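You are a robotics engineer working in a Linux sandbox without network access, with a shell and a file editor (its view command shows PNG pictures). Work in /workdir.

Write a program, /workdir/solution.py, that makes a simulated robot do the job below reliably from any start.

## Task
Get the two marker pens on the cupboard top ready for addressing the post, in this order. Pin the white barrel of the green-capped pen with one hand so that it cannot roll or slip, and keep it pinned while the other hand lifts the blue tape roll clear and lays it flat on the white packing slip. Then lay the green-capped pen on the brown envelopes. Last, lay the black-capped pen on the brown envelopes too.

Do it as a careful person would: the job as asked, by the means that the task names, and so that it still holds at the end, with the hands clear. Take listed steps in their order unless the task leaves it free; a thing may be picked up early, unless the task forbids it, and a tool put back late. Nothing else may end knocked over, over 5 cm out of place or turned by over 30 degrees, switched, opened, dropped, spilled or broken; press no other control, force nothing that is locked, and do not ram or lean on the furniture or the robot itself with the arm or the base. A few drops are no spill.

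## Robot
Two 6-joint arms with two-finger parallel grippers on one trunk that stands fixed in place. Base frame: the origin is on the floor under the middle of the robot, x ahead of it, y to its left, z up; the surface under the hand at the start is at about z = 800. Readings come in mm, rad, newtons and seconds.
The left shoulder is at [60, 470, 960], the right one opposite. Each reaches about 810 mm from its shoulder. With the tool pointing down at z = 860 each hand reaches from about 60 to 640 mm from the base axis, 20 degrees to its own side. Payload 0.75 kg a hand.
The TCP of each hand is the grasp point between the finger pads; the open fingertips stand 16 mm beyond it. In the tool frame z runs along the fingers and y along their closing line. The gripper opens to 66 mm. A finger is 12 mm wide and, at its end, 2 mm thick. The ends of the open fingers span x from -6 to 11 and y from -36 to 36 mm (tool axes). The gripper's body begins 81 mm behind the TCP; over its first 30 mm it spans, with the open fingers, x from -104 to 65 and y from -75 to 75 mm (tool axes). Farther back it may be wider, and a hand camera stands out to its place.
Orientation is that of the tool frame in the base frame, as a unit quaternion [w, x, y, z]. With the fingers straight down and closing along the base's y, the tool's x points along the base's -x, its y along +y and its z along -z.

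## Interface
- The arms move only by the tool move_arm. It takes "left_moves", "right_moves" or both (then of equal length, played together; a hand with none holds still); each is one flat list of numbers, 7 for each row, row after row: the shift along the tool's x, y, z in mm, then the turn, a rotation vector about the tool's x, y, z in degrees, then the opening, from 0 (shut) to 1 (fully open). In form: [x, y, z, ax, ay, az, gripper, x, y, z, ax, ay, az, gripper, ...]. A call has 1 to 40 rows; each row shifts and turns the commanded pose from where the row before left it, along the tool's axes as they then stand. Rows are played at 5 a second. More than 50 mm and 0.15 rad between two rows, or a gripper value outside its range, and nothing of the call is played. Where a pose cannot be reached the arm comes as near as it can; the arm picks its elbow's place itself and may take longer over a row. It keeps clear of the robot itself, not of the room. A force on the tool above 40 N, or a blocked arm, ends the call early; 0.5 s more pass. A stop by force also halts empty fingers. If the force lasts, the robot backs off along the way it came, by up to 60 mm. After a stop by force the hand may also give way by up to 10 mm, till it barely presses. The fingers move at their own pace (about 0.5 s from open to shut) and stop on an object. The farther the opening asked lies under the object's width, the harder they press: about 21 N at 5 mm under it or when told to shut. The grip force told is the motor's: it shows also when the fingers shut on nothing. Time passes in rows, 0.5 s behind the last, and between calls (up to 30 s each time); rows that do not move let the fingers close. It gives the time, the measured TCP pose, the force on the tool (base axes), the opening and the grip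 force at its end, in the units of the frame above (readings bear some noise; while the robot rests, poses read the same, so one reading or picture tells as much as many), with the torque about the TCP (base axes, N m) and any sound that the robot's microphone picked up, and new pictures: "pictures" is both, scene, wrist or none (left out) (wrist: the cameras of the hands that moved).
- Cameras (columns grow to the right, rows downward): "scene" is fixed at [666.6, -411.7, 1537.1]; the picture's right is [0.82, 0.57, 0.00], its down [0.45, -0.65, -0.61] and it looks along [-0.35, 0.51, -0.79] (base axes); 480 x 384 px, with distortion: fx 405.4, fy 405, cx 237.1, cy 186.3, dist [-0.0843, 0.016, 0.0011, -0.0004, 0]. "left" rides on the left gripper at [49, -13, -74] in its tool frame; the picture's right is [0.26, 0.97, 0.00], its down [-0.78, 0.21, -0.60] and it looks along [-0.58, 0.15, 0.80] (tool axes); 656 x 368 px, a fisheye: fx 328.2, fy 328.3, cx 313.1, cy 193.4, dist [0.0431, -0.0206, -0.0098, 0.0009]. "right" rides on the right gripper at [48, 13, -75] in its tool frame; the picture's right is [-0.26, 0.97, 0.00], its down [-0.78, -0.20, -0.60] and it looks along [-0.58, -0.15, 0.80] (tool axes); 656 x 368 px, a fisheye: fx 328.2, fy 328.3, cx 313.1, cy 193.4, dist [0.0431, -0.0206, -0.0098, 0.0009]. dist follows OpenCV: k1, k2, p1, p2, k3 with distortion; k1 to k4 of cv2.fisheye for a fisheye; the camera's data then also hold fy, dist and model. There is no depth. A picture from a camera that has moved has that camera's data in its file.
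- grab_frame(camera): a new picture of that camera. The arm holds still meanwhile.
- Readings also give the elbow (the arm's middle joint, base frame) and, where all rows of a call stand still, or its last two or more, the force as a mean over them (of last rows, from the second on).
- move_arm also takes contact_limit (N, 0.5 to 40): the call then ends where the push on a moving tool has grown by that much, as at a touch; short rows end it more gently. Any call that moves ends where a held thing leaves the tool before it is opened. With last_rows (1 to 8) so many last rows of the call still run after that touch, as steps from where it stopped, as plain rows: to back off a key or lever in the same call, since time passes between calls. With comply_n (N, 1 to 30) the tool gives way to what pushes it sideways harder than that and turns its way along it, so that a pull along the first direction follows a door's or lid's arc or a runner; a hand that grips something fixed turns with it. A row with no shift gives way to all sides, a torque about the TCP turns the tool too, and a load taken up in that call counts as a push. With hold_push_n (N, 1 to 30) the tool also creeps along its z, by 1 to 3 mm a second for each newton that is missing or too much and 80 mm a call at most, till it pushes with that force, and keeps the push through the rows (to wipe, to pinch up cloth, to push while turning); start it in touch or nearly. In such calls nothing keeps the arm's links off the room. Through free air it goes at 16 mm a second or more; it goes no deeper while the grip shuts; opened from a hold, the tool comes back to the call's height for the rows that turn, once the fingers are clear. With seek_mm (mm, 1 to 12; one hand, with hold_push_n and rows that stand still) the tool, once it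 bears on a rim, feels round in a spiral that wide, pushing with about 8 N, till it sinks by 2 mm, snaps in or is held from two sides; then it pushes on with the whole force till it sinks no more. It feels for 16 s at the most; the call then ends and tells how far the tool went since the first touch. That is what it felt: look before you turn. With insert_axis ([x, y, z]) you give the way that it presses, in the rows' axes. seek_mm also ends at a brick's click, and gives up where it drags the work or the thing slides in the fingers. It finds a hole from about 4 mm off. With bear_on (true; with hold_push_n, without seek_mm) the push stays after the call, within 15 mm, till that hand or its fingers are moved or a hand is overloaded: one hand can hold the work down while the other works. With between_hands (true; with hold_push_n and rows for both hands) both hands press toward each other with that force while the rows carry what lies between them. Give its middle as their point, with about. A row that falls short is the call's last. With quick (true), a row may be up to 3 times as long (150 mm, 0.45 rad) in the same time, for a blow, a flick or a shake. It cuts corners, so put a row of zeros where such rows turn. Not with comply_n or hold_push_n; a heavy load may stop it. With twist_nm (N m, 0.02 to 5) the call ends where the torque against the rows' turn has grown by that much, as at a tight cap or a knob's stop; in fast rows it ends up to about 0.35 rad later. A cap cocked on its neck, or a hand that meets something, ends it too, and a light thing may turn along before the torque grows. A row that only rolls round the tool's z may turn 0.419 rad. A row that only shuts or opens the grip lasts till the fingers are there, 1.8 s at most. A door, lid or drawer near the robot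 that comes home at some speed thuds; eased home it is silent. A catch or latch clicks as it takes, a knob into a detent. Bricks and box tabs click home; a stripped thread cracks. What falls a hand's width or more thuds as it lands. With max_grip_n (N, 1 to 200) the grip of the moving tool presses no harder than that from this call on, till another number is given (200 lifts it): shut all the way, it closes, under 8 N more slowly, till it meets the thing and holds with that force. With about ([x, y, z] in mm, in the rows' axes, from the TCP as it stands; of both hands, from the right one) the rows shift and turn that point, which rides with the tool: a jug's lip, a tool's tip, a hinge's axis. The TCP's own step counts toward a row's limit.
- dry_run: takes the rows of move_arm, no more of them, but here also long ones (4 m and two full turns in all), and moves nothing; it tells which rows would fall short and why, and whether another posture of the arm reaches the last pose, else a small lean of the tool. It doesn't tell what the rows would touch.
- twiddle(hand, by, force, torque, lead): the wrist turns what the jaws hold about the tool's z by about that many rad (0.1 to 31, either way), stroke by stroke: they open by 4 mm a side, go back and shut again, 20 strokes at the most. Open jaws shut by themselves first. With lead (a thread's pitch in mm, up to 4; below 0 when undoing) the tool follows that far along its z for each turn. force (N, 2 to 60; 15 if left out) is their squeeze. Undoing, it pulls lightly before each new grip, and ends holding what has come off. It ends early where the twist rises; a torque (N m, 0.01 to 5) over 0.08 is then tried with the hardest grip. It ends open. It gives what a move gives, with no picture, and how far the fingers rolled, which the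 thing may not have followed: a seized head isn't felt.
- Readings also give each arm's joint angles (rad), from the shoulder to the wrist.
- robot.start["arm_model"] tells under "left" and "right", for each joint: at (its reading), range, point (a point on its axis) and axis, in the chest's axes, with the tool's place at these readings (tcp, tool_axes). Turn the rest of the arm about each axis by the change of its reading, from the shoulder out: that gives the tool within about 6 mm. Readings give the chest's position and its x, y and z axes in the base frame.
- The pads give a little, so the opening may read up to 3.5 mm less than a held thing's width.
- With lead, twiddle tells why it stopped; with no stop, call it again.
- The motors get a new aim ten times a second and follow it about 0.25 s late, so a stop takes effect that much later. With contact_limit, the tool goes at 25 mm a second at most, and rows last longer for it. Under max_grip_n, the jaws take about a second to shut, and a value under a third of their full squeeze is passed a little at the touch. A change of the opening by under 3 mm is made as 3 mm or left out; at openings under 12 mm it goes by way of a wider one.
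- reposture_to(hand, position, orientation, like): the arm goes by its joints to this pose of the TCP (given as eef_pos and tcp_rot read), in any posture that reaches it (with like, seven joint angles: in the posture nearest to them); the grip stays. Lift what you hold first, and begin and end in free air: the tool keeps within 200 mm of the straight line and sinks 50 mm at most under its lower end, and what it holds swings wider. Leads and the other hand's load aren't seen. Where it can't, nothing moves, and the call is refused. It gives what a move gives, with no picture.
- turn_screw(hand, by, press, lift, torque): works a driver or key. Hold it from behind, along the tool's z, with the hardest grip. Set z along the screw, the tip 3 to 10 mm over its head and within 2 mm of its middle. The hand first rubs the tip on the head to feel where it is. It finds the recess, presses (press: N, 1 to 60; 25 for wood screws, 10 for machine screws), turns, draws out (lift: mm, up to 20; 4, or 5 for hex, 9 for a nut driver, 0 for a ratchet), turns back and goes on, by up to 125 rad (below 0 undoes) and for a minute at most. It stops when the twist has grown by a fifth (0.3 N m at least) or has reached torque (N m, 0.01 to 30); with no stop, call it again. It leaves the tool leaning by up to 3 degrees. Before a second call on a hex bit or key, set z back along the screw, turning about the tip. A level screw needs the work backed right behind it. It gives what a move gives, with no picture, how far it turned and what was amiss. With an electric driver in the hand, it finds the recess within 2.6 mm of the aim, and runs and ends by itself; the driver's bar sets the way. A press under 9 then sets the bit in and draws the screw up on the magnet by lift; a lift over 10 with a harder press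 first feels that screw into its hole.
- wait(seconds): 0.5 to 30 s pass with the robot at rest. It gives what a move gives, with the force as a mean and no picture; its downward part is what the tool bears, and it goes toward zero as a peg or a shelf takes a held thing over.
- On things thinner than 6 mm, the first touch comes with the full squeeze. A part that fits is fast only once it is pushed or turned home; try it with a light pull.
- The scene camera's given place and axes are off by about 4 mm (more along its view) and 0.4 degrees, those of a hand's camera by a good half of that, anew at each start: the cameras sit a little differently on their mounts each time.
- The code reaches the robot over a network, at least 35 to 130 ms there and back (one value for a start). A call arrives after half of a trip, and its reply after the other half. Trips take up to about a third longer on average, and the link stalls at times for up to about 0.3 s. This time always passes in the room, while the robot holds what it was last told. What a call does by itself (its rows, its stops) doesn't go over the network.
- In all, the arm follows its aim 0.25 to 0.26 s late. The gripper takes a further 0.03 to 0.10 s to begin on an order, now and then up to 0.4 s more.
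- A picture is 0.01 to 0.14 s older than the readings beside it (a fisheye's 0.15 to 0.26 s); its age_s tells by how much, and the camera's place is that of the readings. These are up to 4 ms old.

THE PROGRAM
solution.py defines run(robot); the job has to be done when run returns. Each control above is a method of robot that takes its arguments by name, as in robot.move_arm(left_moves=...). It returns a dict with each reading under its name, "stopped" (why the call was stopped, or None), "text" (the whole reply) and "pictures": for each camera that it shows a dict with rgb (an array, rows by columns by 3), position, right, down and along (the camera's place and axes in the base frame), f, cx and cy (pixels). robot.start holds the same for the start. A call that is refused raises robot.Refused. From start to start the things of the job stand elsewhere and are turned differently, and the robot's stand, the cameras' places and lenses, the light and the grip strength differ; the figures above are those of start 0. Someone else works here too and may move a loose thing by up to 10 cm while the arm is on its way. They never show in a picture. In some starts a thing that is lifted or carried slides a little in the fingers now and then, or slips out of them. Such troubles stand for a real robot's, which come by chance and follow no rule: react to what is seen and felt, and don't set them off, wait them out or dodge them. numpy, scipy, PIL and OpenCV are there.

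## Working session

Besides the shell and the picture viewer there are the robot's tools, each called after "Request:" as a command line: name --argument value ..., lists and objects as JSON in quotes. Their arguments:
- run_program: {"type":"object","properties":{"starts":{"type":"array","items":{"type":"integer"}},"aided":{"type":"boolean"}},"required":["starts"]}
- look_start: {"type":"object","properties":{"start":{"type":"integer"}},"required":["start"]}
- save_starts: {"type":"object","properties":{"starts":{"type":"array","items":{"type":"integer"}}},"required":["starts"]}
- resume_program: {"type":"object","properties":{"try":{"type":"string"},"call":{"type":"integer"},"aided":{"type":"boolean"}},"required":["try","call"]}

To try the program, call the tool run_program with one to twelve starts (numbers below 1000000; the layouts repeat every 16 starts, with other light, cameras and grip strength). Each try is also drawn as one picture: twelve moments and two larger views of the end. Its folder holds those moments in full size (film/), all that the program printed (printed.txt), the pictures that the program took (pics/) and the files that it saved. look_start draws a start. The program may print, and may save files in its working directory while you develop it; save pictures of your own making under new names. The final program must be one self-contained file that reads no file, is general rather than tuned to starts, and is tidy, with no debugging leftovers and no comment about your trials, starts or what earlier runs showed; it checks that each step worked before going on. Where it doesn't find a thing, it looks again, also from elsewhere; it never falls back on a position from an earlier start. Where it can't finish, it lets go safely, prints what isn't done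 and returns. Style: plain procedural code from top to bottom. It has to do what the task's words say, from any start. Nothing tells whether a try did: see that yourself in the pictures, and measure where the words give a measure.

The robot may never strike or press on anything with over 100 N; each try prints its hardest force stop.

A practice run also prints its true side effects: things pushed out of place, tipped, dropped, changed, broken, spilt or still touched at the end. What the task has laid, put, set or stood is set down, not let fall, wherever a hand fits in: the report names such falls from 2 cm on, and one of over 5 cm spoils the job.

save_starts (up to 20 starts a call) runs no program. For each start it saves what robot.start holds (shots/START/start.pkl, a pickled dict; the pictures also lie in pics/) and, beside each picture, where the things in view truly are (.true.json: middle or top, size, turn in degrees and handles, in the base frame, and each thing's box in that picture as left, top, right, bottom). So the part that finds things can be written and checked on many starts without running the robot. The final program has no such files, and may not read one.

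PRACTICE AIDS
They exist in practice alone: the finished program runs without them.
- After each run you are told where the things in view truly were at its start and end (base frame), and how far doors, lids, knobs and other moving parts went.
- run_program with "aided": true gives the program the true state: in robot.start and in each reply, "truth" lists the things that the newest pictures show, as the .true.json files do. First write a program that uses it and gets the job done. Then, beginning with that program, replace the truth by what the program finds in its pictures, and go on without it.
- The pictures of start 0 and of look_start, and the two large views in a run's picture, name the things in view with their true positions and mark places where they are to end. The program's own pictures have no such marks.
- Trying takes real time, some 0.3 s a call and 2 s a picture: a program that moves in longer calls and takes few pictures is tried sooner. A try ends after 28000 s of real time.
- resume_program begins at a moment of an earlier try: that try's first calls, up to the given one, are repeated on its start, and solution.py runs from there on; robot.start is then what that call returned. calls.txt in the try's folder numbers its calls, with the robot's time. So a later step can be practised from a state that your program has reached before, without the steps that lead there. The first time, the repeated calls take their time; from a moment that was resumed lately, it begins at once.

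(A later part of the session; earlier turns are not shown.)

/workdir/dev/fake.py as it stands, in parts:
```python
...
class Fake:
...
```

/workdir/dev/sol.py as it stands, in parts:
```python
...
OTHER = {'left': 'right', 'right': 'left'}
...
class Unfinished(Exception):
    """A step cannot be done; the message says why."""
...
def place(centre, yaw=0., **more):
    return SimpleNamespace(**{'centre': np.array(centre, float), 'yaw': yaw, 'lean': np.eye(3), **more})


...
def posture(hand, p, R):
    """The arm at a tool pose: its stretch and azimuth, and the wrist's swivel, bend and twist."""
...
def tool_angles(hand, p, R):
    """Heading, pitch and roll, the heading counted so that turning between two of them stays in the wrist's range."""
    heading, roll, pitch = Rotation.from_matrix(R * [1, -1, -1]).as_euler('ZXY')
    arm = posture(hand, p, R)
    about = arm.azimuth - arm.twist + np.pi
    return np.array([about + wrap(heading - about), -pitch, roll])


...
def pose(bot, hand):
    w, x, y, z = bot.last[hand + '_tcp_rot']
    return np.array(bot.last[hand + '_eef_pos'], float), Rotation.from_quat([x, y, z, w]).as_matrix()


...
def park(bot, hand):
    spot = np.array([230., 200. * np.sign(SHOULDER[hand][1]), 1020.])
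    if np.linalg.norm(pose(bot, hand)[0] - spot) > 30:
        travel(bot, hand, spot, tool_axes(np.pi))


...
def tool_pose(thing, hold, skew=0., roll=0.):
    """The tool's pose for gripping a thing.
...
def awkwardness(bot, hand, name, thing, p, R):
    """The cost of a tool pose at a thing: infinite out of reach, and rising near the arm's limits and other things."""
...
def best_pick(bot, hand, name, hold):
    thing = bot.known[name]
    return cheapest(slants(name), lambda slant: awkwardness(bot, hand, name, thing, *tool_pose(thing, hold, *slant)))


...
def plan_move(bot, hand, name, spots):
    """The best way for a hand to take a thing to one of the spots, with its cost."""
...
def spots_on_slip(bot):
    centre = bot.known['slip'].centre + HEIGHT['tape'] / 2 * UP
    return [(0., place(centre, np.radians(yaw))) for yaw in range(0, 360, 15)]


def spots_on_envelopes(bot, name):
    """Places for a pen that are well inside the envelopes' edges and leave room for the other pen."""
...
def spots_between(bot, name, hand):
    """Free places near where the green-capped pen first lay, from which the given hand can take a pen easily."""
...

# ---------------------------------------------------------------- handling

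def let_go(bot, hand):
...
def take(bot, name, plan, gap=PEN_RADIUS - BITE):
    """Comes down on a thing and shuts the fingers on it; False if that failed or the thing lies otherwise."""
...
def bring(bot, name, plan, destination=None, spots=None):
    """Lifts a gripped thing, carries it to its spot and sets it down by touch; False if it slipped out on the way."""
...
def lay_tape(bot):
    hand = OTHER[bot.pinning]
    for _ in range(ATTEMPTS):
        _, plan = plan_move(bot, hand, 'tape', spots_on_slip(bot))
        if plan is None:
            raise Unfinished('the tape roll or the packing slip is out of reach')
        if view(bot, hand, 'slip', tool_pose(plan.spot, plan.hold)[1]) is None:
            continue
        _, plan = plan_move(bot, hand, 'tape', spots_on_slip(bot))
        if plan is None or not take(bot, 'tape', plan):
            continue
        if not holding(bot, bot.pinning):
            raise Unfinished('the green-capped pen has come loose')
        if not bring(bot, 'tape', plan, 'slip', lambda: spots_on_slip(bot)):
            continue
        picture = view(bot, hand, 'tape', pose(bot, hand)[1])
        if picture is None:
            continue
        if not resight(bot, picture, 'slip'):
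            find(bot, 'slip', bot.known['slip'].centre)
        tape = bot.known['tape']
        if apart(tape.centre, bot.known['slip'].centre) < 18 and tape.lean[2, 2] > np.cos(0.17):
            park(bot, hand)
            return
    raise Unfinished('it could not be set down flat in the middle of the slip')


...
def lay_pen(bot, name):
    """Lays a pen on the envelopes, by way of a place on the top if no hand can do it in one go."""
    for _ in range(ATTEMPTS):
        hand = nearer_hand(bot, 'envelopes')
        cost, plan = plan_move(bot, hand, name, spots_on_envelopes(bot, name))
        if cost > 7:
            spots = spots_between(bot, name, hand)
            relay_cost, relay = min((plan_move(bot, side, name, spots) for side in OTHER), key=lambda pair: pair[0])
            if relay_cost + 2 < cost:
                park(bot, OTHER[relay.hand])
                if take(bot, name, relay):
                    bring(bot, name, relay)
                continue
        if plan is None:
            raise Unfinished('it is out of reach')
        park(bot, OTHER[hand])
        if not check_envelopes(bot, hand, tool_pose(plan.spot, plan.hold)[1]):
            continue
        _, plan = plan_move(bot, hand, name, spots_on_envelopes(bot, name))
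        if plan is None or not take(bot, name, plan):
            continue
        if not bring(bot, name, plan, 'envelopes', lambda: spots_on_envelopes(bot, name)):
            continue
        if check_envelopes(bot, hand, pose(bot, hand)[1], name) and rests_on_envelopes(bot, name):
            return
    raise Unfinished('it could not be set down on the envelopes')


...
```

```bash
cd /workdir && cat dev/fake.py
```

```text
"""Kinematic stand-in: checks plans, twist, reach and clearance offline."""
import sys,time,pickle,copy
import numpy as np, sol as S
from cam import start
from tv import truths
from scipy.spatial.transform import Rotation as Rot
from multiprocessing import Pool
class Fake:
    class Refused(Exception): pass
    def __init__(s,k,seed=None):
        st=start(k); T=truths(st); s.T={n:S.place(t['centre'],np.radians(t['yaw']) if n!='tape' else 0.) for n,t in T.items()}
        s.T['tape'].lean=S.turn([1,0,0],-.19)
        off=s.T['green'].centre-[400,39,809]; s.off=off
        s.clutter={'sponge':(off+[440,-300,0],52,832),'bottle':(off+[680,-340,0],45,1070),'stack':(off+[720,356,0],56,896),'stack2':(off+[720,468,0],56,896)}
        s.note=''
        if seed:
            rng=np.random.default_rng(seed); n=rng.choice(['black','black','slip','envelopes']); t=s.T[n]
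            for _ in range(500):
                c=S.place(t.centre+rng.uniform(50,100)*S.level(rng.uniform(0,7)),t.yaw+rng.uniform(-.4,.4))
                a,b,r=S.OUTLINE[n]; P=c.centre+np.array([[u,v,0] for u in np.linspace(-a-r,a+r,7) for v in np.linspace(-b-r,b+r,5)])@S.turn(S.UP,c.yaw).T
                if P[:,0].min()>305+off[0] and P[:,0].max()<770+off[0] and all(S.outside(m,o,P).min()>12 for m,o in s.T.items() if m!=n) and all(np.hypot(*(P-q)[:,:2].T).min()>r_+10 for q,r_,_ in s.clutter.values()):
                    s.T[n]=c; s.note=f'{n}->{c.centre[:2].round()} {np.degrees(c.yaw):.0f}'; break
        s.P={h:(np.array(st[h+'_eef_pos'],float),Rot.from_quat(np.roll(st[h+'_tcp_rot'],-1)).as_matrix()) for h in S.OTHER}
        s.w={'left':66,'right':66}; s.held={}; s.start=s.reply(); s.calls=0; s.worst={}; s.ev=[]
    def reply(s):
        r={'stopped':None}
        for h,(p,R) in s.P.items(): r.update({h+'_eef_pos':list(p),h+'_tcp_rot':np.roll(Rot.from_matrix(R).as_quat(),1),h+'_width':s.w[h],h+'_contact_force':[0,0,0]})
        return r
    def low(s,k,v):
        if v<s.worst.get(k,(1e9,))[0]: s.worst[k]=(round(float(v),2),s.calls)
    def move_arm(s,left_moves=None,right_moves=None,hold_push_n=None,**o):
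        s.calls+=1; h='left' if left_moves else 'right'; rows=np.reshape(left_moves or right_moves,(-1,7)); p,R=s.P[h]
        assert len(rows)<=40
        for r in rows:
            assert np.linalg.norm(r[:3])<=50 and np.radians(np.linalg.norm(r[3:6]))<=.15 and 0<=r[6]<=1,r
            p=p+R@r[:3]; R=R@S.turn(np.radians(r[3:6])); a=S.posture(h,p,R)
            s.low('twist',3.05-abs(a.twist)); s.low('bend',a.bend); s.low('swivel',3.14-abs(a.swivel)); s.low('reach',606-a.stretch); s.low('close',a.stretch)
            H=np.vstack([S.hand_points(p,R),p-200*R[:,2]])
            if h in s.held:
                n,d,M=s.held[h]; t=s.T[n]; t.centre=p+R@d; A=R@M
                if n!='tape': t.yaw=S.bearing(A[:,0]); H=np.vstack([H,t.centre+np.outer([-67,67],A[:,0])-9*S.UP])
                else: t.lean=A
            for k,(c,rad,top) in s.clutter.items(): s.low(k[:5],np.maximum(np.hypot(*(H-c)[:,:2].T)-rad,H[:,2]-top).min())
            s.low('wall',780+s.off[0]-H[:,0].max()); s.low('table',H[[3,4,5,6,11,12,13,14],2].min()-800)
            s.low('hands',np.linalg.norm(H[:,None]-S.hand_points(*s.P[S.OTHER[h]]),axis=2).min())
            for k,t in s.T.items():
                if k!='slip' and not any(k==v[0] for v in s.held.values()):
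                    B=H[[3,4,5,6,11,12,13,14]]; s.low('bulk',np.maximum(S.outside(k,t,B),B[:,2]-t.centre[2]-S.HEIGHT[k]/2).min())
            w=r[6]*66
            if w==0 and h not in s.held:
                tip=p+R@S.TIPS
                for n in('green','black','tape'):
                    if (-20<S.outside(n,s.T[n],tip)<0 if n=='tape' else S.outside(n,s.T[n],tip)<0) and tip[2]<s.T[n].centre[2]+3:
                        t=s.T[n]; x=np.cross(S.UP,R[:,1]); y0=t.yaw
                        if n!='tape': u=(t.centre-tip)@S.level(t.yaw); t.yaw+=(S.bearing(x)-t.yaw+np.pi/2)%np.pi-np.pi/2; t.centre=np.array([*(tip+u*S.level(t.yaw))[:2],t.centre[2]])
                        s.held[h]=(n,R.T@(t.centre-p),R.T@t.lean@S.turn(S.UP,t.yaw)); ang=np.degrees(S.tool_angles(h,p,R))
                        s.ev.append(f'{n[0]}{h[0].upper()}(p{ang[1]:.0f} s{np.degrees(y0-t.yaw):.0f} r{ang[2]:.0f} o{np.linalg.norm((t.centre-tip)[:2]):.0f} d{a.stretch:.0f} t{a.twist:.1f}'); break
            elif w>0 and h in s.held:
                n=s.held.pop(h)[0]; e=s.T['envelopes']; s.ev[-1]+=f'>{a.twist:.1f}'+(f' m{-S.outside("envelopes",e,S.pen_axis(s.T[n])).max():.0f}' if n!='tape' and S.outside('envelopes',e,s.T[n].centre)<0 else '')+')'
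            s.w[h]=15.7 if h in s.held else w
        if hold_push_n:
            if h in s.held:
                n=s.held[h][0]; t=s.T[n]; dz=800+S.HEIGHT[n]/2+14*(S.outside('envelopes',s.T['envelopes'],t.centre)<0)-t.centre[2]; t.centre=t.centre+dz*S.UP
            else: H=S.hand_points(p,R); dz=800+14*(S.outside('envelopes',s.T['envelopes'],p)<0)-H[:,2].min()+5.5*abs(R[2,0])
            p=p+dz*S.UP
        s.P[h]=(p,R); return s.reply()
def seen(bot,n): S.note(bot,n,copy.deepcopy(bot.robot.T[n])); return True
S.snap=lambda bot,c:{}
S.spot_in=lambda bot,pic,n,*a:seen(bot,n)
S.confirm=lambda bot,h,n:seen(bot,n)
S.resight=lambda bot,p,n:seen(bot,n)
LIM=dict(twist=.15,bend=.25,swivel=1.3,reach=5,close=260,spong=10,bottl=30,stack=25,wall=25,table=25,hands=45,bulk=10)
def one(a):
    r=Fake(*a); out=[]; S.print=lambda *x:out.append(' '.join(x)); t0=time.time(); S.run(r)
    return f"{a} {r.note} n{r.calls} {time.time()-t0:.0f}s {' '.join(r.ev[2:] if a[1] and 'slip' not in r.note else r.ev)} {[o for o in out if not o.startswith('Done')] or ''} { {k:v for k,v in r.worst.items() if v[0]<LIM[k]} or ''}"
if __name__=='__main__':
    jobs=[(k,None) for k in range(16)] if len(sys.argv)<2 else [(k%16,k+1) for k in range(int(sys.argv[1]),int(sys.argv[2]))]
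    for l in Pool(2).imap(one,jobs): print(l,flush=True)
```

```bash
cd /workdir/dev && cat > pl.py <<'E'
import sys, numpy as np, sol as S, fake as F
from types import SimpleNamespace as N
for k in map(int,sys.argv[1:]):
    r=F.Fake(k); bot=N(robot=r,last=r.start,known={n:t for n,t in r.T.items()},pinning=None,first_place=r.T['green'].centre.copy())
    print(k,{n:(t.centre[:2].round().tolist(),round(np.degrees(t.yaw))) for n,t in r.T.items()})
    def show(n,c,p):
        if p is None: print('  ',n,'none'); return
        pc=S.best_pick(bot,p.hand,n,p.hold)[0]; pp,R=S.tool_pose(p.spot,p.hold); a=S.posture(p.hand,pp+20*S.UP,R)
        print('  ',n,p.hand,f'cost {c:.1f} pick {pc:.1f} layawk {S.awkwardness(bot,p.hand,n,p.spot,pp,R):.1f} stretch {a.stretch:.0f} off {p.hold.offset} pitch {np.degrees(p.hold.pitch):.0f} turn {p.hold.turn:.1f} slant {np.degrees(p.slant).round()} spot {p.spot.centre.round()} {np.degrees(p.spot.yaw):.0f}')
    c,p=S.plan_move(bot,'left','tape',S.spots_on_slip(bot)); show('tape',c,p); bot.known['tape']=S.place(p.spot.centre)
    for n in S.PENS:
        c,p=S.plan_move(bot,'right',n,S.spots_on_envelopes(bot,n)); show(n,c,p)
        if c>5:
            sp=S.spots_between(bot,n,'right')
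            for h in S.OTHER: show(n+' relay',*S.plan_move(bot,h,n,sp))
        if p: bot.known[n]=p.spot
E
python pl.py 0 1 2 3 4 5 6 7 8 9 10 11 12 13 14 15
```

```text
0 {'green': ([400.0, 39.0], 90), 'black': ([619.0, -43.0], 101), 'tape': ([401.0, 98.0], 0), 'slip': ([554.0, 229.0], 1), 'envelopes': ([429.0, -128.0], -7)}
   tape left cost 1.7 pick 0.0 layawk 0.0 stretch 523 off 47.0 pitch 0 turn -1.6 slant [0. 0.] spot [554. 229. 812.] 195
   green right cost 2.0 pick 0.3 layawk 0.4 stretch 544 off 0.0 pitch 20 turn 0.0 slant [0. 0.] spot [ 426. -152.  823.] 173
   black right cost 12.2 pick 5.2 layawk 0.0 stretch 434 off -55.0 pitch -39 turn 3.1 slant [-20.   6.] spot [ 432. -104.  823.] -7Traceback (most recent call last):
  File "/workdir/dev/pl.py", line 15, in <module>
    for h in S.OTHER: show(n+' relay',*S.plan_move(bot,h,n,sp))
                      ~~~~^^^^^^^^^^^^^^^^^^^^^^^^^^^^^^^^^^^^^
  File "/workdir/dev/pl.py", line 8, in show
    pc=S.best_pick(bot,p.hand,n,p.hold)[0]; pp,R=S.tool_pose(p.spot,p.hold); a=S.posture(p.hand,pp+20*S.UP,R)
       ~~~~~~~~~~~^^^^^^^^^^^^^^^^^^^^^
  File "/workdir/dev/sol.py", line 579, in best_pick
    thing = bot.known[name]
            ~~~~~~~~~^^^^^^
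KeyError: 'black relay'
```

```bash
cd /workdir/dev && sed -i "s/show(n+' relay',/print('     relay',end='');show(n,/; s/for h in S.OTHER: print('     relay',end='');show/for h in S.OTHER: print('     relay',end=''); show/" pl.py && python pl.py 0 1 2 3 4 5 6 7 8 9 10 11 12 13 14 15
```

```text
0 {'green': ([400.0, 39.0], 90), 'black': ([619.0, -43.0], 101), 'tape': ([401.0, 98.0], 0), 'slip': ([554.0, 229.0], 1), 'envelopes': ([429.0, -128.0], -7)}
   tape left cost 1.7 pick 0.0 layawk 0.0 stretch 523 off 47.0 pitch 0 turn -1.6 slant [0. 0.] spot [554. 229. 812.] 195
   green right cost 2.0 pick 0.3 layawk 0.4 stretch 544 off 0.0 pitch 20 turn 0.0 slant [0. 0.] spot [ 426. -152.  823.] 173
   black right cost 12.2 pick 5.2 layawk 0.0 stretch 434 off -55.0 pitch -39 turn 3.1 slant [-20.   6.] spot [ 432. -104.  823.] -7
     relay   black left cost 10.5 pick 3.5 layawk 0.0 stretch 493 off 30.0 pitch -46 turn 0.0 slant [20. -6.] spot [400.   4. 809.] 180
     relay   black right cost 11.4 pick 5.9 layawk 0.0 stretch 467 off 0.0 pitch -46 turn 3.1 slant [-30.   6.] spot [400.   4. 809.] 20
1 {'green': ([450.0, 89.0], 90), 'black': ([602.0, 55.0], -91), 'tape': ([451.0, 148.0], 0), 'slip': ([557.0, 381.0], 127), 'envelopes': ([510.0, -100.0], 0)}
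   tape left cost 1.9 pick 0.0 layawk 0.0 stretch 466 off 47.0 pitch 0 turn 1.6 slant [0. 0.] spot [557. 381. 812.] 180
   green right cost 4.8 pick 1.4 layawk 0.0 stretch 484 off -15.0 pitch -30 turn 3.1 slant [-10.   0.] spot [ 510. -124.  823.] 0
   black right cost 12.6 pick 5.9 layawk 0.0 stretch 477 off 55.0 pitch -39 turn 0.0 slant [-20.  12.] spot [510. -76. 823.] 180
     relay   black left cost 8.1 pick 4.0 layawk 0.0 stretch 506 off 0.0 pitch 36 turn 0.0 slant [10.  6.] spot [450.  54. 809.] 260
     relay   black right cost 13.7 pick 5.9 layawk 0.4 stretch 478 off 55.0 pitch -39 turn 0.0 slant [-20.  12.] spot [450.  19. 809.] 200
2 {'green': ([400.0, 39.0], 90), 'black': ([604.0, 99.0], -98), 'tape': ([401.0, 98.0], 0), 'slip': ([476.0, 228.0], -49), 'envelopes': ([445.0, -166.0], 2)}
   tape left cost 0.5 pick 0.0 layawk 0.0 stretch 533 off 47.0 pitch 0 turn 1.6 slant [0. 0.] spot [476. 228. 812.] 315
   green right cost 2.4 pick 0.3 layawk 0.0 stretch 429 off 0.0 pitch -20 turn 3.1 slant [0. 0.] spot [ 446. -190.  823.] 2
   black none
     relay   black left cost 6.7 pick 4.4 layawk 0.0 stretch 475 off -15.0 pitch 29 turn 0.0 slant [10.  6.] spot [400.   4. 809.] 280
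     relay   black none
3 {'green': ([400.0, 39.0], 90), 'black': ([573.0, 52.0], -7), 'tape': ([400.0, 98.0], 0), 'slip': ([432.0, 218.0], -31), 'envelopes': ([456.0, -165.0], 3)}
   tape left cost 0.0 pick 0.0 layawk 0.0 stretch 497 off 47.0 pitch 0 turn 1.6 slant [0. 0.] spot [432. 218. 812.] 0
   green right cost 2.3 pick 0.3 layawk 0.0 stretch 437 off 0.0 pitch -20 turn 3.1 slant [0. 0.] spot [ 457. -189.  823.] 3
   black right cost 9.6 pick 3.5 layawk 0.0 stretch 384 off -55.0 pitch -39 turn 3.1 slant [20. -6.] spot [ 455. -141.  823.] 3
     relay   black left cost 2.2 pick 1.0 layawk 0.0 stretch 527 off 0.0 pitch 29 turn 0.0 slant [0. 0.] spot [400. -31. 809.] 340
     relay   black right cost 9.6 pick 3.4 layawk 0.0 stretch 467 off -30.0 pitch -46 turn 3.1 slant [20. -6.] spot [400. -31. 809.] 0
4 {'green': ([400.0, 39.0], 90), 'black': ([591.0, 105.0], -150), 'tape': ([401.0, 98.0], 0), 'slip': ([462.0, 258.0], 117), 'envelopes': ([472.0, -137.0], 24)}
   tape left cost 0.0 pick 0.0 layawk 0.0 stretch 504 off 47.0 pitch 0 turn 1.6 slant [0. 0.] spot [462. 258. 812.] 0
   green right cost 2.1 pick 0.3 layawk 0.0 stretch 463 off 0.0 pitch -20 turn 3.1 slant [0. 0.] spot [ 482. -159.  823.] 24
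   black right cost 11.8 pick 1.4 layawk 0.0 stretch 380 off 55.0 pitch -46 turn 0.0 slant [10.  0.] spot [ 474. -103.  823.] 196
     relay   black left cost 3.4 pick 1.9 layawk 0.2 stretch 556 off 0.0 pitch 29 turn 3.1 slant [-10.  -6.] spot [400. -31. 809.] 180
     relay   black right cost 9.1 pick 1.4 layawk 0.0 stretch 459 off 55.0 pitch -46 turn 0.0 slant [10.  0.] spot [400. -31. 809.] 180
5 {'green': ([400.0, -11.0], 90), 'black': ([584.0, -59.0], -162), 'tape': ([401.0, 48.0], 0), 'slip': ([528.0, 159.0], -152), 'envelopes': ([434.0, -186.0], 172)}
   tape left cost 0.1 pick 0.0 layawk 0.1 stretch 532 off 47.0 pitch 0 turn -1.6 slant [105.   0.] spot [528. 159. 812.] 105
   green right cost 1.2 pick 0.2 layawk 0.0 stretch 522 off 0.0 pitch 10 turn 0.0 slant [0. 0.] spot [ 437. -162.  823.] 172
   black right cost 4.3 pick 0.4 layawk 0.0 stretch 360 off 55.0 pitch 29 turn 3.1 slant [-10.   0.] spot [ 431. -210.  823.] 172
6 {'green': ([400.0, -11.0], 90), 'black': ([544.0, -44.0], -116), 'tape': ([401.0, 48.0], 0), 'slip': ([566.0, 275.0], 83), 'envelopes': ([485.0, -188.0], 177)}
   tape left cost 1.1 pick 0.0 layawk 0.3 stretch 506 off 47.0 pitch 0 turn -1.6 slant [105.   0.] spot [566. 275. 812.] 180
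   green right cost 1.7 pick 0.0 layawk 0.0 stretch 507 off 0.0 pitch -10 turn 3.1 slant [0. 0.] spot [ 486. -164.  823.] 357
   black right cost 5.0 pick 0.7 layawk 0.9 stretch 426 off 30.0 pitch -20 turn 0.0 slant [0. 6.] spot [ 484. -212.  823.] 177
7 {'green': ([400.0, 39.0], 90), 'black': ([549.0, 60.0], -111), 'tape': ([401.0, 98.0], 0), 'slip': ([568.0, 284.0], 74), 'envelopes': ([506.0, -128.0], 174)}
   tape left cost 2.4 pick 0.0 layawk 0.5 stretch 492 off 47.0 pitch -10 turn -1.6 slant [120.   0.] spot [568. 284. 812.] 180
   green right cost 2.4 pick 0.3 layawk 0.0 stretch 538 off 0.0 pitch -20 turn 3.1 slant [0. 0.] spot [ 509. -104.  823.] 354
   black right cost 6.3 pick 1.1 layawk 0.0 stretch 445 off 55.0 pitch -30 turn 0.0 slant [-10.   0.] spot [ 503. -152.  823.] 174
     relay   black left cost 7.1 pick 5.1 layawk 0.0 stretch 462 off 0.0 pitch 29 turn 0.0 slant [20.  6.] spot [400.  39. 809.] 280
     relay   black right cost 6.4 pick 1.4 layawk 0.0 stretch 471 off 45.0 pitch -30 turn 0.0 slant [-10.   0.] spot [400.   4. 809.] 200
8 {'green': ([400.0, 39.0], 90), 'black': ([600.0, -5.0], 149), 'tape': ([401.0, 98.0], 0), 'slip': ([533.0, 216.0], 46), 'envelopes': ([436.0, -144.0], 180)}
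   tape left cost 1.3 pick 0.0 layawk 0.0 stretch 524 off 47.0 pitch -10 turn -1.6 slant [120.   0.] spot [533. 216. 812.] 120
   green right cost 2.4 pick 0.3 layawk 0.0 stretch 472 off 0.0 pitch -20 turn 3.1 slant [0. 0.] spot [ 436. -120.  823.] 360
   black right cost 13.6 pick 7.6 layawk 0.0 stretch 360 off 55.0 pitch -39 turn 0.0 slant [ 30. -12.] spot [ 436. -168.  823.] 180
     relay   black left cost 5.3 pick 1.6 layawk 0.0 stretch 489 off 30.0 pitch 36 turn 3.1 slant [10.  0.] spot [400. -31. 809.] 160
     relay   black right cost 12.0 pick 7.5 layawk 0.0 stretch 478 off 0.0 pitch -46 turn 0.0 slant [ 30. -12.] spot [400. -31. 809.] 180
9 {'green': ([450.0, -111.0], 90), 'black': ([707.0, -172.0], -21), 'tape': ([451.0, -52.0], 0), 'slip': ([463.0, 152.0], -20), 'envelopes': ([500.0, -291.0], -169)}
   tape left cost 1.0 pick 1.0 layawk 0.0 stretch 474 off 47.0 pitch 0 turn 1.6 slant [135.   0.] spot [463. 152. 812.] 135
   green right cost 1.9 pick 0.0 layawk 0.0 stretch 410 off 0.0 pitch -20 turn 3.1 slant [0. 0.] spot [ 505. -315.  823.] 11
   black right cost 9.1 pick 2.3 layawk 0.0 stretch 361 off -55.0 pitch 29 turn 0.0 slant [10.  6.] spot [ 510. -258.  823.] 3
     relay   black none
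     relay   black right cost 6.1 pick 2.3 layawk 0.0 stretch 451 off -30.0 pitch 36 turn 0.0 slant [10.  6.] spot [ 450. -146.  809.] 340
10 {'green': ([450.0, -111.0], 90), 'black': ([679.0, -133.0], 51), 'tape': ([451.0, -52.0], 0), 'slip': ([553.0, 216.0], 107), 'envelopes': ([499.0, -303.0], -171)}
   tape left cost 1.3 pick 1.0 layawk 0.0 stretch 515 off 47.0 pitch 0 turn 1.6 slant [135.   0.] spot [553. 216. 812.] 165
   green right cost 2.0 pick 0.0 layawk 0.0 stretch 416 off 0.0 pitch -20 turn 3.1 slant [0. 0.] spot [ 495. -279.  823.] 9
   black right cost 8.8 pick 4.0 layawk 0.5 stretch 352 off -55.0 pitch -20 turn 3.1 slant [0. 6.] spot [ 503. -327.  823.] 9
     relay   black none
     relay   black right cost 5.3 pick 1.7 layawk 0.0 stretch 417 off 0.0 pitch -39 turn 3.1 slant [0. 6.] spot [ 450. -146.  809.] 80
11 {'green': ([400.0, -11.0], 90), 'black': ([534.0, 60.0], -63), 'tape': ([401.0, 48.0], 0), 'slip': ([521.0, 252.0], 67), 'envelopes': ([536.0, -141.0], -108)}
   tape left cost 0.2 pick 0.0 layawk 0.0 stretch 478 off 47.0 pitch 0 turn -1.6 slant [105.   0.] spot [521. 252. 812.] 120
   green right cost 0.7 pick 0.0 layawk 0.0 stretch 512 off 0.0 pitch 20 turn 0.0 slant [0. 0.] spot [ 513. -134.  823.] 72
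   black right cost 16.7 pick 8.3 layawk 3.2 stretch 496 off 15.0 pitch -39 turn 0.0 slant [-30.  12.] spot [ 565. -150.  823.] -108
     relay   black left cost 2.1 pick 0.2 layawk 0.0 stretch 546 off 0.0 pitch -30 turn 3.1 slant [0. 0.] spot [400. -81. 809.] 300
     relay   black right cost 12.4 pick 8.3 layawk 0.0 stretch 362 off 15.0 pitch -39 turn 0.0 slant [-30.  12.] spot [ 400. -151.  809.] 260
12 {'green': ([400.0, 39.0], 90), 'black': ([601.0, 124.0], -159), 'tape': ([401.0, 98.0], 0), 'slip': ([415.0, 260.0], 153), 'envelopes': ([557.0, -100.0], 101)}
   tape left cost 0.0 pick 0.0 layawk 0.0 stretch 460 off 47.0 pitch 0 turn -1.6 slant [0. 0.] spot [415. 260. 812.] 0
   green right cost 4.1 pick 0.0 layawk 3.0 stretch 563 off 0.0 pitch 29 turn 0.0 slant [0. 0.] spot [ 533. -105.  823.] 101
   black none
     relay   black left cost 2.8 pick 1.2 layawk 0.3 stretch 558 off 0.0 pitch 29 turn 3.1 slant [-10.   0.] spot [400. -66. 809.] 160
     relay   black none
13 {'green': ([400.0, 39.0], 90), 'black': ([517.0, 103.0], 76), 'tape': ([401.0, 98.0], 0), 'slip': ([404.0, 377.0], 35), 'envelopes': ([501.0, -139.0], 3)}
   tape left cost 0.0 pick 0.0 layawk 0.0 stretch 411 off 47.0 pitch 0 turn 1.6 slant [0. 0.] spot [404. 377. 812.] 0
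   green right cost 2.3 pick 0.3 layawk 0.0 stretch 517 off 0.0 pitch -20 turn 3.1 slant [0. 0.] spot [ 500. -115.  823.] 3
   black right cost 7.2 pick 1.9 layawk 0.0 stretch 418 off -55.0 pitch -30 turn 3.1 slant [0. 6.] spot [ 502. -163.  823.] 3
     relay   black left cost 2.3 pick 1.1 layawk 0.0 stretch 529 off 0.0 pitch 10 turn 3.1 slant [0. 6.] spot [400.  39. 809.] 80
     relay   black right cost 7.0 pick 1.4 layawk 0.0 stretch 475 off -30.0 pitch -39 turn 3.1 slant [-10.   0.] spot [400. -31. 809.] 0
14 {'green': ([400.0, 39.0], 90), 'black': ([570.0, -10.0], -24), 'tape': ([401.0, 98.0], 0), 'slip': ([552.0, 288.0], -149), 'envelopes': ([489.0, -127.0], 176)}
   tape left cost 1.7 pick 0.0 layawk 0.0 stretch 485 off 47.0 pitch 0 turn 1.6 slant [0. 0.] spot [552. 288. 812.] 165
   green right cost 2.4 pick 0.3 layawk 0.0 stretch 525 off 0.0 pitch -20 turn 3.1 slant [0. 0.] spot [ 491. -103.  823.] 356
   black right cost 8.1 pick 3.3 layawk 0.0 stretch 416 off -55.0 pitch 36 turn 0.0 slant [20.  6.] spot [ 487. -151.  823.] 356
     relay   black left cost 4.5 pick 1.7 layawk 0.0 stretch 514 off 0.0 pitch 36 turn 0.0 slant [0. 0.] spot [400.   4. 809.] 0
     relay   black right cost 7.6 pick 3.4 layawk 0.0 stretch 510 off -30.0 pitch 36 turn 0.0 slant [20.  6.] spot [400.   4. 809.] 0
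15 {'green': ([450.0, 89.0], 90), 'black': ([601.0, 84.0], 15), 'tape': ([451.0, 148.0], 0), 'slip': ([570.0, 401.0], -101), 'envelopes': ([510.0, -100.0], 0)}
   tape left cost 2.6 pick 0.0 layawk 0.7 stretch 475 off 47.0 pitch 0 turn 1.6 slant [0. 0.] spot [570. 401. 812.] 180
   green right cost 4.8 pick 1.4 layawk 0.0 stretch 484 off -15.0 pitch -30 turn 3.1 slant [-10.   0.] spot [ 510. -124.  823.] 0
   black right cost 9.7 pick 2.2 layawk 0.0 stretch 465 off -55.0 pitch -46 turn 3.1 slant [10. -6.] spot [510. -76. 823.] 0
     relay   black left cost 4.6 pick 2.0 layawk 0.0 stretch 536 off 0.0 pitch 29 turn 0.0 slant [-10.  -6.] spot [450.  19. 809.] 0
     relay   black right cost 10.4 pick 2.2 layawk 0.0 stretch 463 off -55.0 pitch -46 turn 3.1 slant [10. -6.] spot [450.  19. 809.] 20
```

```bash
cd /workdir/dev && cat > harness.py <<'E'


# ======== debug harness (dev only)
import time as _t
_depth=[0]; _calls=[0]; _B=[None]
def _f(x):
    if isinstance(x,SimpleNamespace):
        if hasattr(x,'robot'): _B[0]=x; return ''
        if hasattr(x,'centre'):
            return f"<{x.centre.round().astype(int).tolist()} y{np.degrees(x.yaw):.0f}"+(f" s{x.score:.2f}" if hasattr(x,'score') else '')+(f" a{x.agreement:.2f}" if hasattr(x,'agreement') else '')+(f" l{np.degrees(np.arccos(min(1,x.lean[2,2]))):.0f}" if x.lean[2,2]<.9999 else '')+'>'
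        if hasattr(x,'hold'): return f"[{x.hand} off{x.hold.offset:.0f} turn{np.degrees(x.hold.turn):.0f} pitch{np.degrees(x.hold.pitch):.0f} slant{np.degrees(x.slant).round().astype(int).tolist()} {_f(getattr(x,'spot',''))}]"
        return 'ns'
    if isinstance(x,dict): return 'pic'
    if isinstance(x,np.ndarray): return 'R' if x.ndim==2 else str(x.round().astype(int).tolist())
    if isinstance(x,(float,np.floating)): return f'{x:.1f}'
    if isinstance(x,(tuple,list)): return '('+','.join(_f(v) for v in x[:3])+')'
    if callable(x): return ''
    return str(x)
def _state(h):
    b=_B[0]; l=b.last
    return f"@{np.round(l[h+'_eef_pos'],1).tolist()} {np.degrees(tool_angles(h,*pose(b,h))).round().astype(int).tolist()} F{np.round(l[h+'_contact_force']).astype(int).tolist()} w{l[h+'_width']:.1f} t{l['clock']:.0f}"
_LOG=open('trace.txt','w')
def _wrap(n,pre):
    f=globals()[n]
    def g(*a,**k):
        s=' '.join(filter(None,[_f(v) for v in a]+[f'{q}={_f(v)}' for q,v in k.items()]))
        if pre: print(' '*_depth[0]+f'{n} {s} {{',file=_LOG,flush=True)
        _depth[0]+=1; t0=_t.time()
        try: r=f(*a,**k)
        finally: _depth[0]-=1
        h=next((v for v in a if isinstance(v,str) and v in OTHER),None)
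        print(' '*_depth[0]+(f'}} {n}' if pre else f'{n} {s}')+f' -> {_f(r)} '+(_state(h) if h and n in _MOVES else '')+(f' #{_calls[0]}' if n in _MOVES or n=='snap' else '')+(f' ({_t.time()-t0:.0f}s)' if n=='plan_move' else ''),file=_LOG,flush=True)
        return r
    globals()[n]=g
_MOVES=('grip','creep','press_down','travel','carry','go')
for _n in ('survey','pin_green_pen','lay_tape','unpin','lay_pen','take','bring','find','look_ahead','check_envelopes','withdraw'): _wrap(_n,True)
for _n in _MOVES[:-1]+('snap','search','fit','confirm','resight','plan_move','rests_on_envelopes'): _wrap(_n,False)
_run=run
class _R:
    def __init__(s,r): s.r=r; s.start=r.start; s.Refused=r.Refused
    def grab_frame(s,**k): _calls[0]+=1; return s.r.grab_frame(**k)
    def move_arm(s,**k):
        _calls[0]+=1; r=s.r.move_arm(**k)
        if r['stopped']: print(' '*_depth[0]+f'STOP #{_calls[0]}',r['stopped'],file=_LOG,flush=True)
        if 'thud' in r['text'] or 'sound' in r['text']: print(' '*_depth[0]+f'SOUND #{_calls[0]}',[l for l in r['text'].split('\n') if 'thud' in l or 'sound' in l],file=_LOG,flush=True)
        return r
def run(robot): _run(_R(robot))
E
cat > build.py <<'E'
import sys
s=open('/workdir/dev/sol.py').read()
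if len(sys.argv)>1: s+=open('/workdir/dev/harness.py').read()
open('/workdir/solution.py','w').write(s)
E
python - <<'E'
s=open('sol.py').read()
old=s[s.index("        if cost > 7:\n"):s.index("        if plan is None:\n            raise Unfinished('it is out of reach')")]
new='''        relay = plan_relay(bot, hand, name, cost) if cost > 6 else None
        if relay:
            park(bot, OTHER[relay.hand])
            if take(bot, name, relay):
                bring(bot, name, relay)
            continue
'''
s=s.replace(old,new)
s=s.replace('''# ---------------------------------------------------------------- handling
''','''def plan_relay(bot, hand, name, direct_cost):
    """A move that brings a pen nearer to the hand that is to lay it on the envelopes, if that is worth it."""
    spots = spots_between(bot, name, hand)
    cost, relay = min((plan_move(bot, side, name, spots) for side in OTHER), key=lambda pair: pair[0])
    if relay is None:
        return None
    then = SimpleNamespace(known={**bot.known, name: relay.spot}, pinning=None)
    return relay if cost + plan_move(then, hand, name, spots_on_envelopes(bot, name))[0] < direct_cost else None


# ---------------------------------------------------------------- handling
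''')
open('sol.py','w').write(s)
E
python build.py debug && timeout 550 python fake.py
```

```text
(0, None)  n198 4s gR(p15 s-0 r0 o35 d540 t2.4 tL(p-11 s0 r3 o47 d461 t0.5>1.6)>2.4) gR(p20 s0 r0 o2 d554 t2.4>0.7 m33) bL(p-46 s-20 r-6 o29 d586 t0.6>-1.9) bR(p10 s0 r0 o1 d565 t-2.1>-2.1 m33)  {'table': (20.02, 125)}
(1, None)  n151 6s gR(p30 s0 r0 o34 d570 t2.2 tL(p-0 s0 r11 o45 d463 t-0.4>-1.8)>2.2) gR(p-30 s10 r0 o13 d579 t-0.7>1.2 m33) bR(p-39 s20 r12 o55 d583 t-0.8>1.6 m32)  
(2, None)  n192 4s gR(p15 s-0 r0 o35 d540 t2.4 tL(p-11 s0 r3 o47 d461 t0.5>1.9)>2.4) gR(p-20 s0 r0 o2 d558 t-0.8>0.9 m33) bL(p29 s-10 r6 o14 d581 t-1.9>-2.2) bR(p10 s-0 r0 o1 d559 t2.2>0.6 m33)  
(3, None)  n194 4s gR(p15 s-0 r0 o35 d540 t2.4 tL(p-11 s0 r-3 o47 d523 t1.2>0.5)>2.4) gR(p-20 s0 r0 o2 d558 t-0.8>0.9 m33) bL(p29 s-0 r0 o2 d577 t2.3>2.1) bR(p10 s0 r0 o1 d548 t-1.7>-2.4 m33)  
(4, None)  n190 4s gR(p15 s-0 r0 o35 d540 t2.4 tL(p-11 s0 r-3 o47 d523 t1.2>1.1)>2.4) gR(p-20 s0 r0 o2 d558 t-0.8>0.3 m33) bL(p29 s10 r-6 o1 d573 t1.8>1.8) bR(p-0 s0 r0 o0 d560 t0.9>0.3 m33)  
(5, None)  n150 2s gR(p15 s-0 r0 o35 d503 t2.3 tL(p-11 s0 r3 o47 d500 t0.5>2.1)>2.3) gR(p10 s0 r-0 o1 d543 t2.4>0.7 m33) bR(p29 s10 r0 o53 d530 t-2.2>-1.5 m33)  
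(6, None)  n148 3s gR(p15 s0 r0 o35 d503 t2.3 tL(p-11 s0 r3 o47 d500 t0.5>1.2)>2.3) gR(p-10 s0 r0 o1 d547 t-0.7>0.8 m33) bR(p-20 s0 r6 o29 d547 t-0.5>1.0 m33)  
(7, None)  n150 5s gR(p15 s-0 r0 o35 d540 t2.4 tL(p-11 s0 r3 o47 d461 t0.5>1.2)>2.4) gR(p-20 s0 r0 o2 d558 t-0.8>1.0 m33) bR(p-30 s10 r0 o53 d571 t-0.4>1.4 m33)  {'bulk': (9.71, 121)}
(8, None)  n191 4s gR(p15 s0 r0 o35 d540 t2.4 tL(p-11 s0 r3 o47 d461 t0.5>2.2)>2.4) gR(p-20 s-0 r0 o2 d558 t-0.8>1.1 m33) bL(p36 s-10 r0 o28 d573 t2.5>1.8) bR(p10 s0 r-0 o1 d548 t-1.7>-2.3 m33)  {'table': (15.88, 121)}
(9, None)  n188 6s gR(p15 s-0 r0 o35 d475 t2.0 tL(p39 s0 r5 o47 d550 t-1.4>-1.2)>2.0) gR(p-20 s0 r0 o2 d488 t-1.2>0.3 m33) bR(p36 s-10 r6 o29 d584 t-2.1>-1.3) bR(p-10 s0 r0 o1 d494 t1.2>0.3 m33)  {'table': (14.48, 35)}
(10, None)  n190 8s gR(p15 s-0 r0 o35 d475 t2.0 tL(p-31 s0 r3 o47 d543 t0.6>1.1)>2.0) gR(p-20 s0 r-0 o2 d488 t-1.2>0.4 m33) bR(p-39 s0 r6 o1 d577 t-0.7>-1.7) bR(p-10 s-0 r0 o14 d475 t-0.9>0.2 m33)  
(11, None)  n193 9s gR(p15 s0 r0 o35 d503 t2.3 tL(p-11 s0 r3 o47 d500 t0.5>0.8)>2.3) gR(p20 s0 r0 o2 d515 t2.2>2.3 m33) bL(p-30 s0 r0 o2 d533 t0.7>0.1) bR(p10 s0 r0 o1 d509 t1.7>2.4 m33)  
(12, None)  n195 17s gR(p15 s-0 r0 o35 d540 t2.4 tL(p-11 s0 r-3 o47 d523 t1.2>0.8)>2.4) gR(p29 s-0 r0 o2 d529 t2.2>1.7 m33) bL(p29 s10 r0 o2 d572 t2.1>2.1) bR(p-30 s0 r0 o43 d498 t1.8>-1.4 m18)  {'bottl': (28.16, 192)}
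(13, None)  n198 6s gR(p15 s0 r0 o35 d540 t2.4 tL(p-11 s0 r3 o47 d461 t0.5>1.0)>2.4) gR(p-20 s0 r0 o2 d558 t-0.8>0.9 m33) bL(p10 s0 r6 o1 d554 t-1.9>-2.2) bR(p-20 s0 r0 o2 d551 t-0.6>0.8 m33)  
(14, None)  n193 4s gR(p15 s-0 r0 o35 d540 t2.4 tL(p-11 s0 r3 o47 d461 t0.5>0.9)>2.4) gR(p-20 s0 r0 o2 d558 t-0.8>1.0 m33) bL(p36 s0 r0 o2 d583 t2.6>1.6) bR(p10 s0 r0 o1 d564 t-2.1>-2.3 m33)  {'table': (15.88, 121)}
(15, None)  n193 6s gR(p30 s0 r0 o34 d570 t2.2 tL(p-0 s0 r11 o45 d463 t-0.4>-1.7)>2.2) gR(p-30 s10 r0 o13 d579 t-0.7>1.2 m33) bL(p29 s10 r-6 o1 d575 t2.1>1.9) bR(p20 s-0 r0 o2 d584 t-2.1>-2.2 m33)  
```

Request:
run_program --starts '[5,3]'

```text
start 5: the program ran to its end; ended at 570 s after 403 calls; force stops 0; side effects: none; picture: runs/008_start5/film.png
truly, at the start (base frame, mm): marker pen middle [400.0, -11.0, 809.0], turned 90.0 degrees; masking tape middle [401.0, 48.0, 822.0], turned -89.0 degrees; packing slip middle [528.0, 159.0, 800.0], turned -152.0 degrees; bundle of envelopes middle [434.0, -186.0, 807.0], turned 172.0 degrees; marker pen middle [584.0, -59.0, 809.0], turned -162.0 degrees; sponge middle [440.0, -350.0, 816.0]; spray bottle trigger middle [680.0, -353.0, 1025.0], turned to -0.0 degrees (shut 0.0, open 20.0); right packing cupboard door middle [307.0, -203.0, 640.0], turned to 0.0 degrees (shut 0.0, open 108.0)
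truly, at the end (base frame, mm): marker pen middle [426.0, -174.0, 824.0], turned -8.0 degrees; masking tape middle [538.0, 152.0, 813.0], turned -72.0 degrees; packing slip middle [528.0, 159.0, 800.0], turned -152.0 degrees; bundle of envelopes middle [424.0, -199.0, 807.0], turned 171.0 degrees; marker pen middle [419.0, -221.0, 823.0], turned 174.0 degrees; sponge middle [440.0, -350.0, 816.0]; right packing cupboard door middle [307.0, -203.0, 640.0], turned to 0.0 degrees (shut 0.0, open 108.0); left packing cupboard door middle [307.0, 343.0, 640.0], turned to 0.0 degrees (shut 0.0, open 108.0)
truly, parts that move: spray bottle trigger turns from 0 (shut) to 20 (open) degrees: -0 at the start, -0 to -0 on the way, -0 at the end; right packing cupboard door turns from 0 (shut) to 108 (open) degrees: 0 at the start, 0 to 0 on the way, 0 at the end; left packing cupboard door turns from 0 (shut) to 108 (open) degrees: 0 at the start, 0 to 0 on the way, 0 at the end
Done: pin the green-capped pen
Done: lay the tape roll on the packing slip
Done: lay the green-capped pen on the envelopes
Done: lay the black-capped pen on the envelopes

start 3: the program ran to its end; ended at 449 s after 313 calls; force stops 0; side effects: none; picture: runs/008_start3/film.png
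truly, at the start (base frame, mm): marker pen middle [400.0, 39.0, 809.0], turned 90.0 degrees; masking tape middle [400.0, 98.0, 823.0], turned -90.0 degrees; packing slip middle [432.0, 218.0, 800.0], turned -31.0 degrees; bundle of envelopes middle [456.0, -165.0, 807.0], turned 3.0 degrees; marker pen middle [573.0, 52.0, 809.0], turned -7.0 degrees; sponge middle [440.0, -300.0, 816.0]; right packing cupboard door middle [307.0, -153.0, 640.0], turned to 0.0 degrees (shut 0.0, open 108.0); spray bottle trigger middle [680.0, -303.0, 1025.0], turned to -0.0 degrees (shut 0.0, open 20.0); spray bottle middle [680.0, -340.0, 935.0], turned -90.0 degrees
truly, at the end (base frame, mm): marker pen middle [438.0, -213.0, 822.0], turned 4.0 degrees; masking tape middle [430.0, 229.0, 813.0], turned -146.0 degrees; packing slip middle [433.0, 218.0, 800.0], turned -30.0 degrees; bundle of envelopes middle [452.0, -179.0, 807.0], turned 3.0 degrees; marker pen middle [461.0, -145.0, 824.0], turned 1.0 degrees; sponge middle [440.0, -300.0, 816.0]; right packing cupboard door middle [307.0, -153.0, 640.0], turned to 0.0 degrees (shut 0.0, open 108.0); left packing cupboard door middle [307.0, 393.0, 640.0], turned to 0.0 degrees (shut 0.0, open 108.0)
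truly, parts that move: right packing cupboard door turns from 0 (shut) to 108 (open) degrees: 0 at the start, 0 to 0 on the way, 0 at the end; spray bottle trigger turns from 0 (shut) to 20 (open) degrees: -0 at the start, -0 to -0 on the way, -0 at the end; left packing cupboard door turns from 0 (shut) to 108 (open) degrees: 0 at the start, 0 to 0 on the way, 0 at the end
Done: pin the green-capped pen
Done: lay the tape roll on the packing slip
Done: lay the green-capped pen on the envelopes
Done: lay the black-capped pen on the envelopes
```

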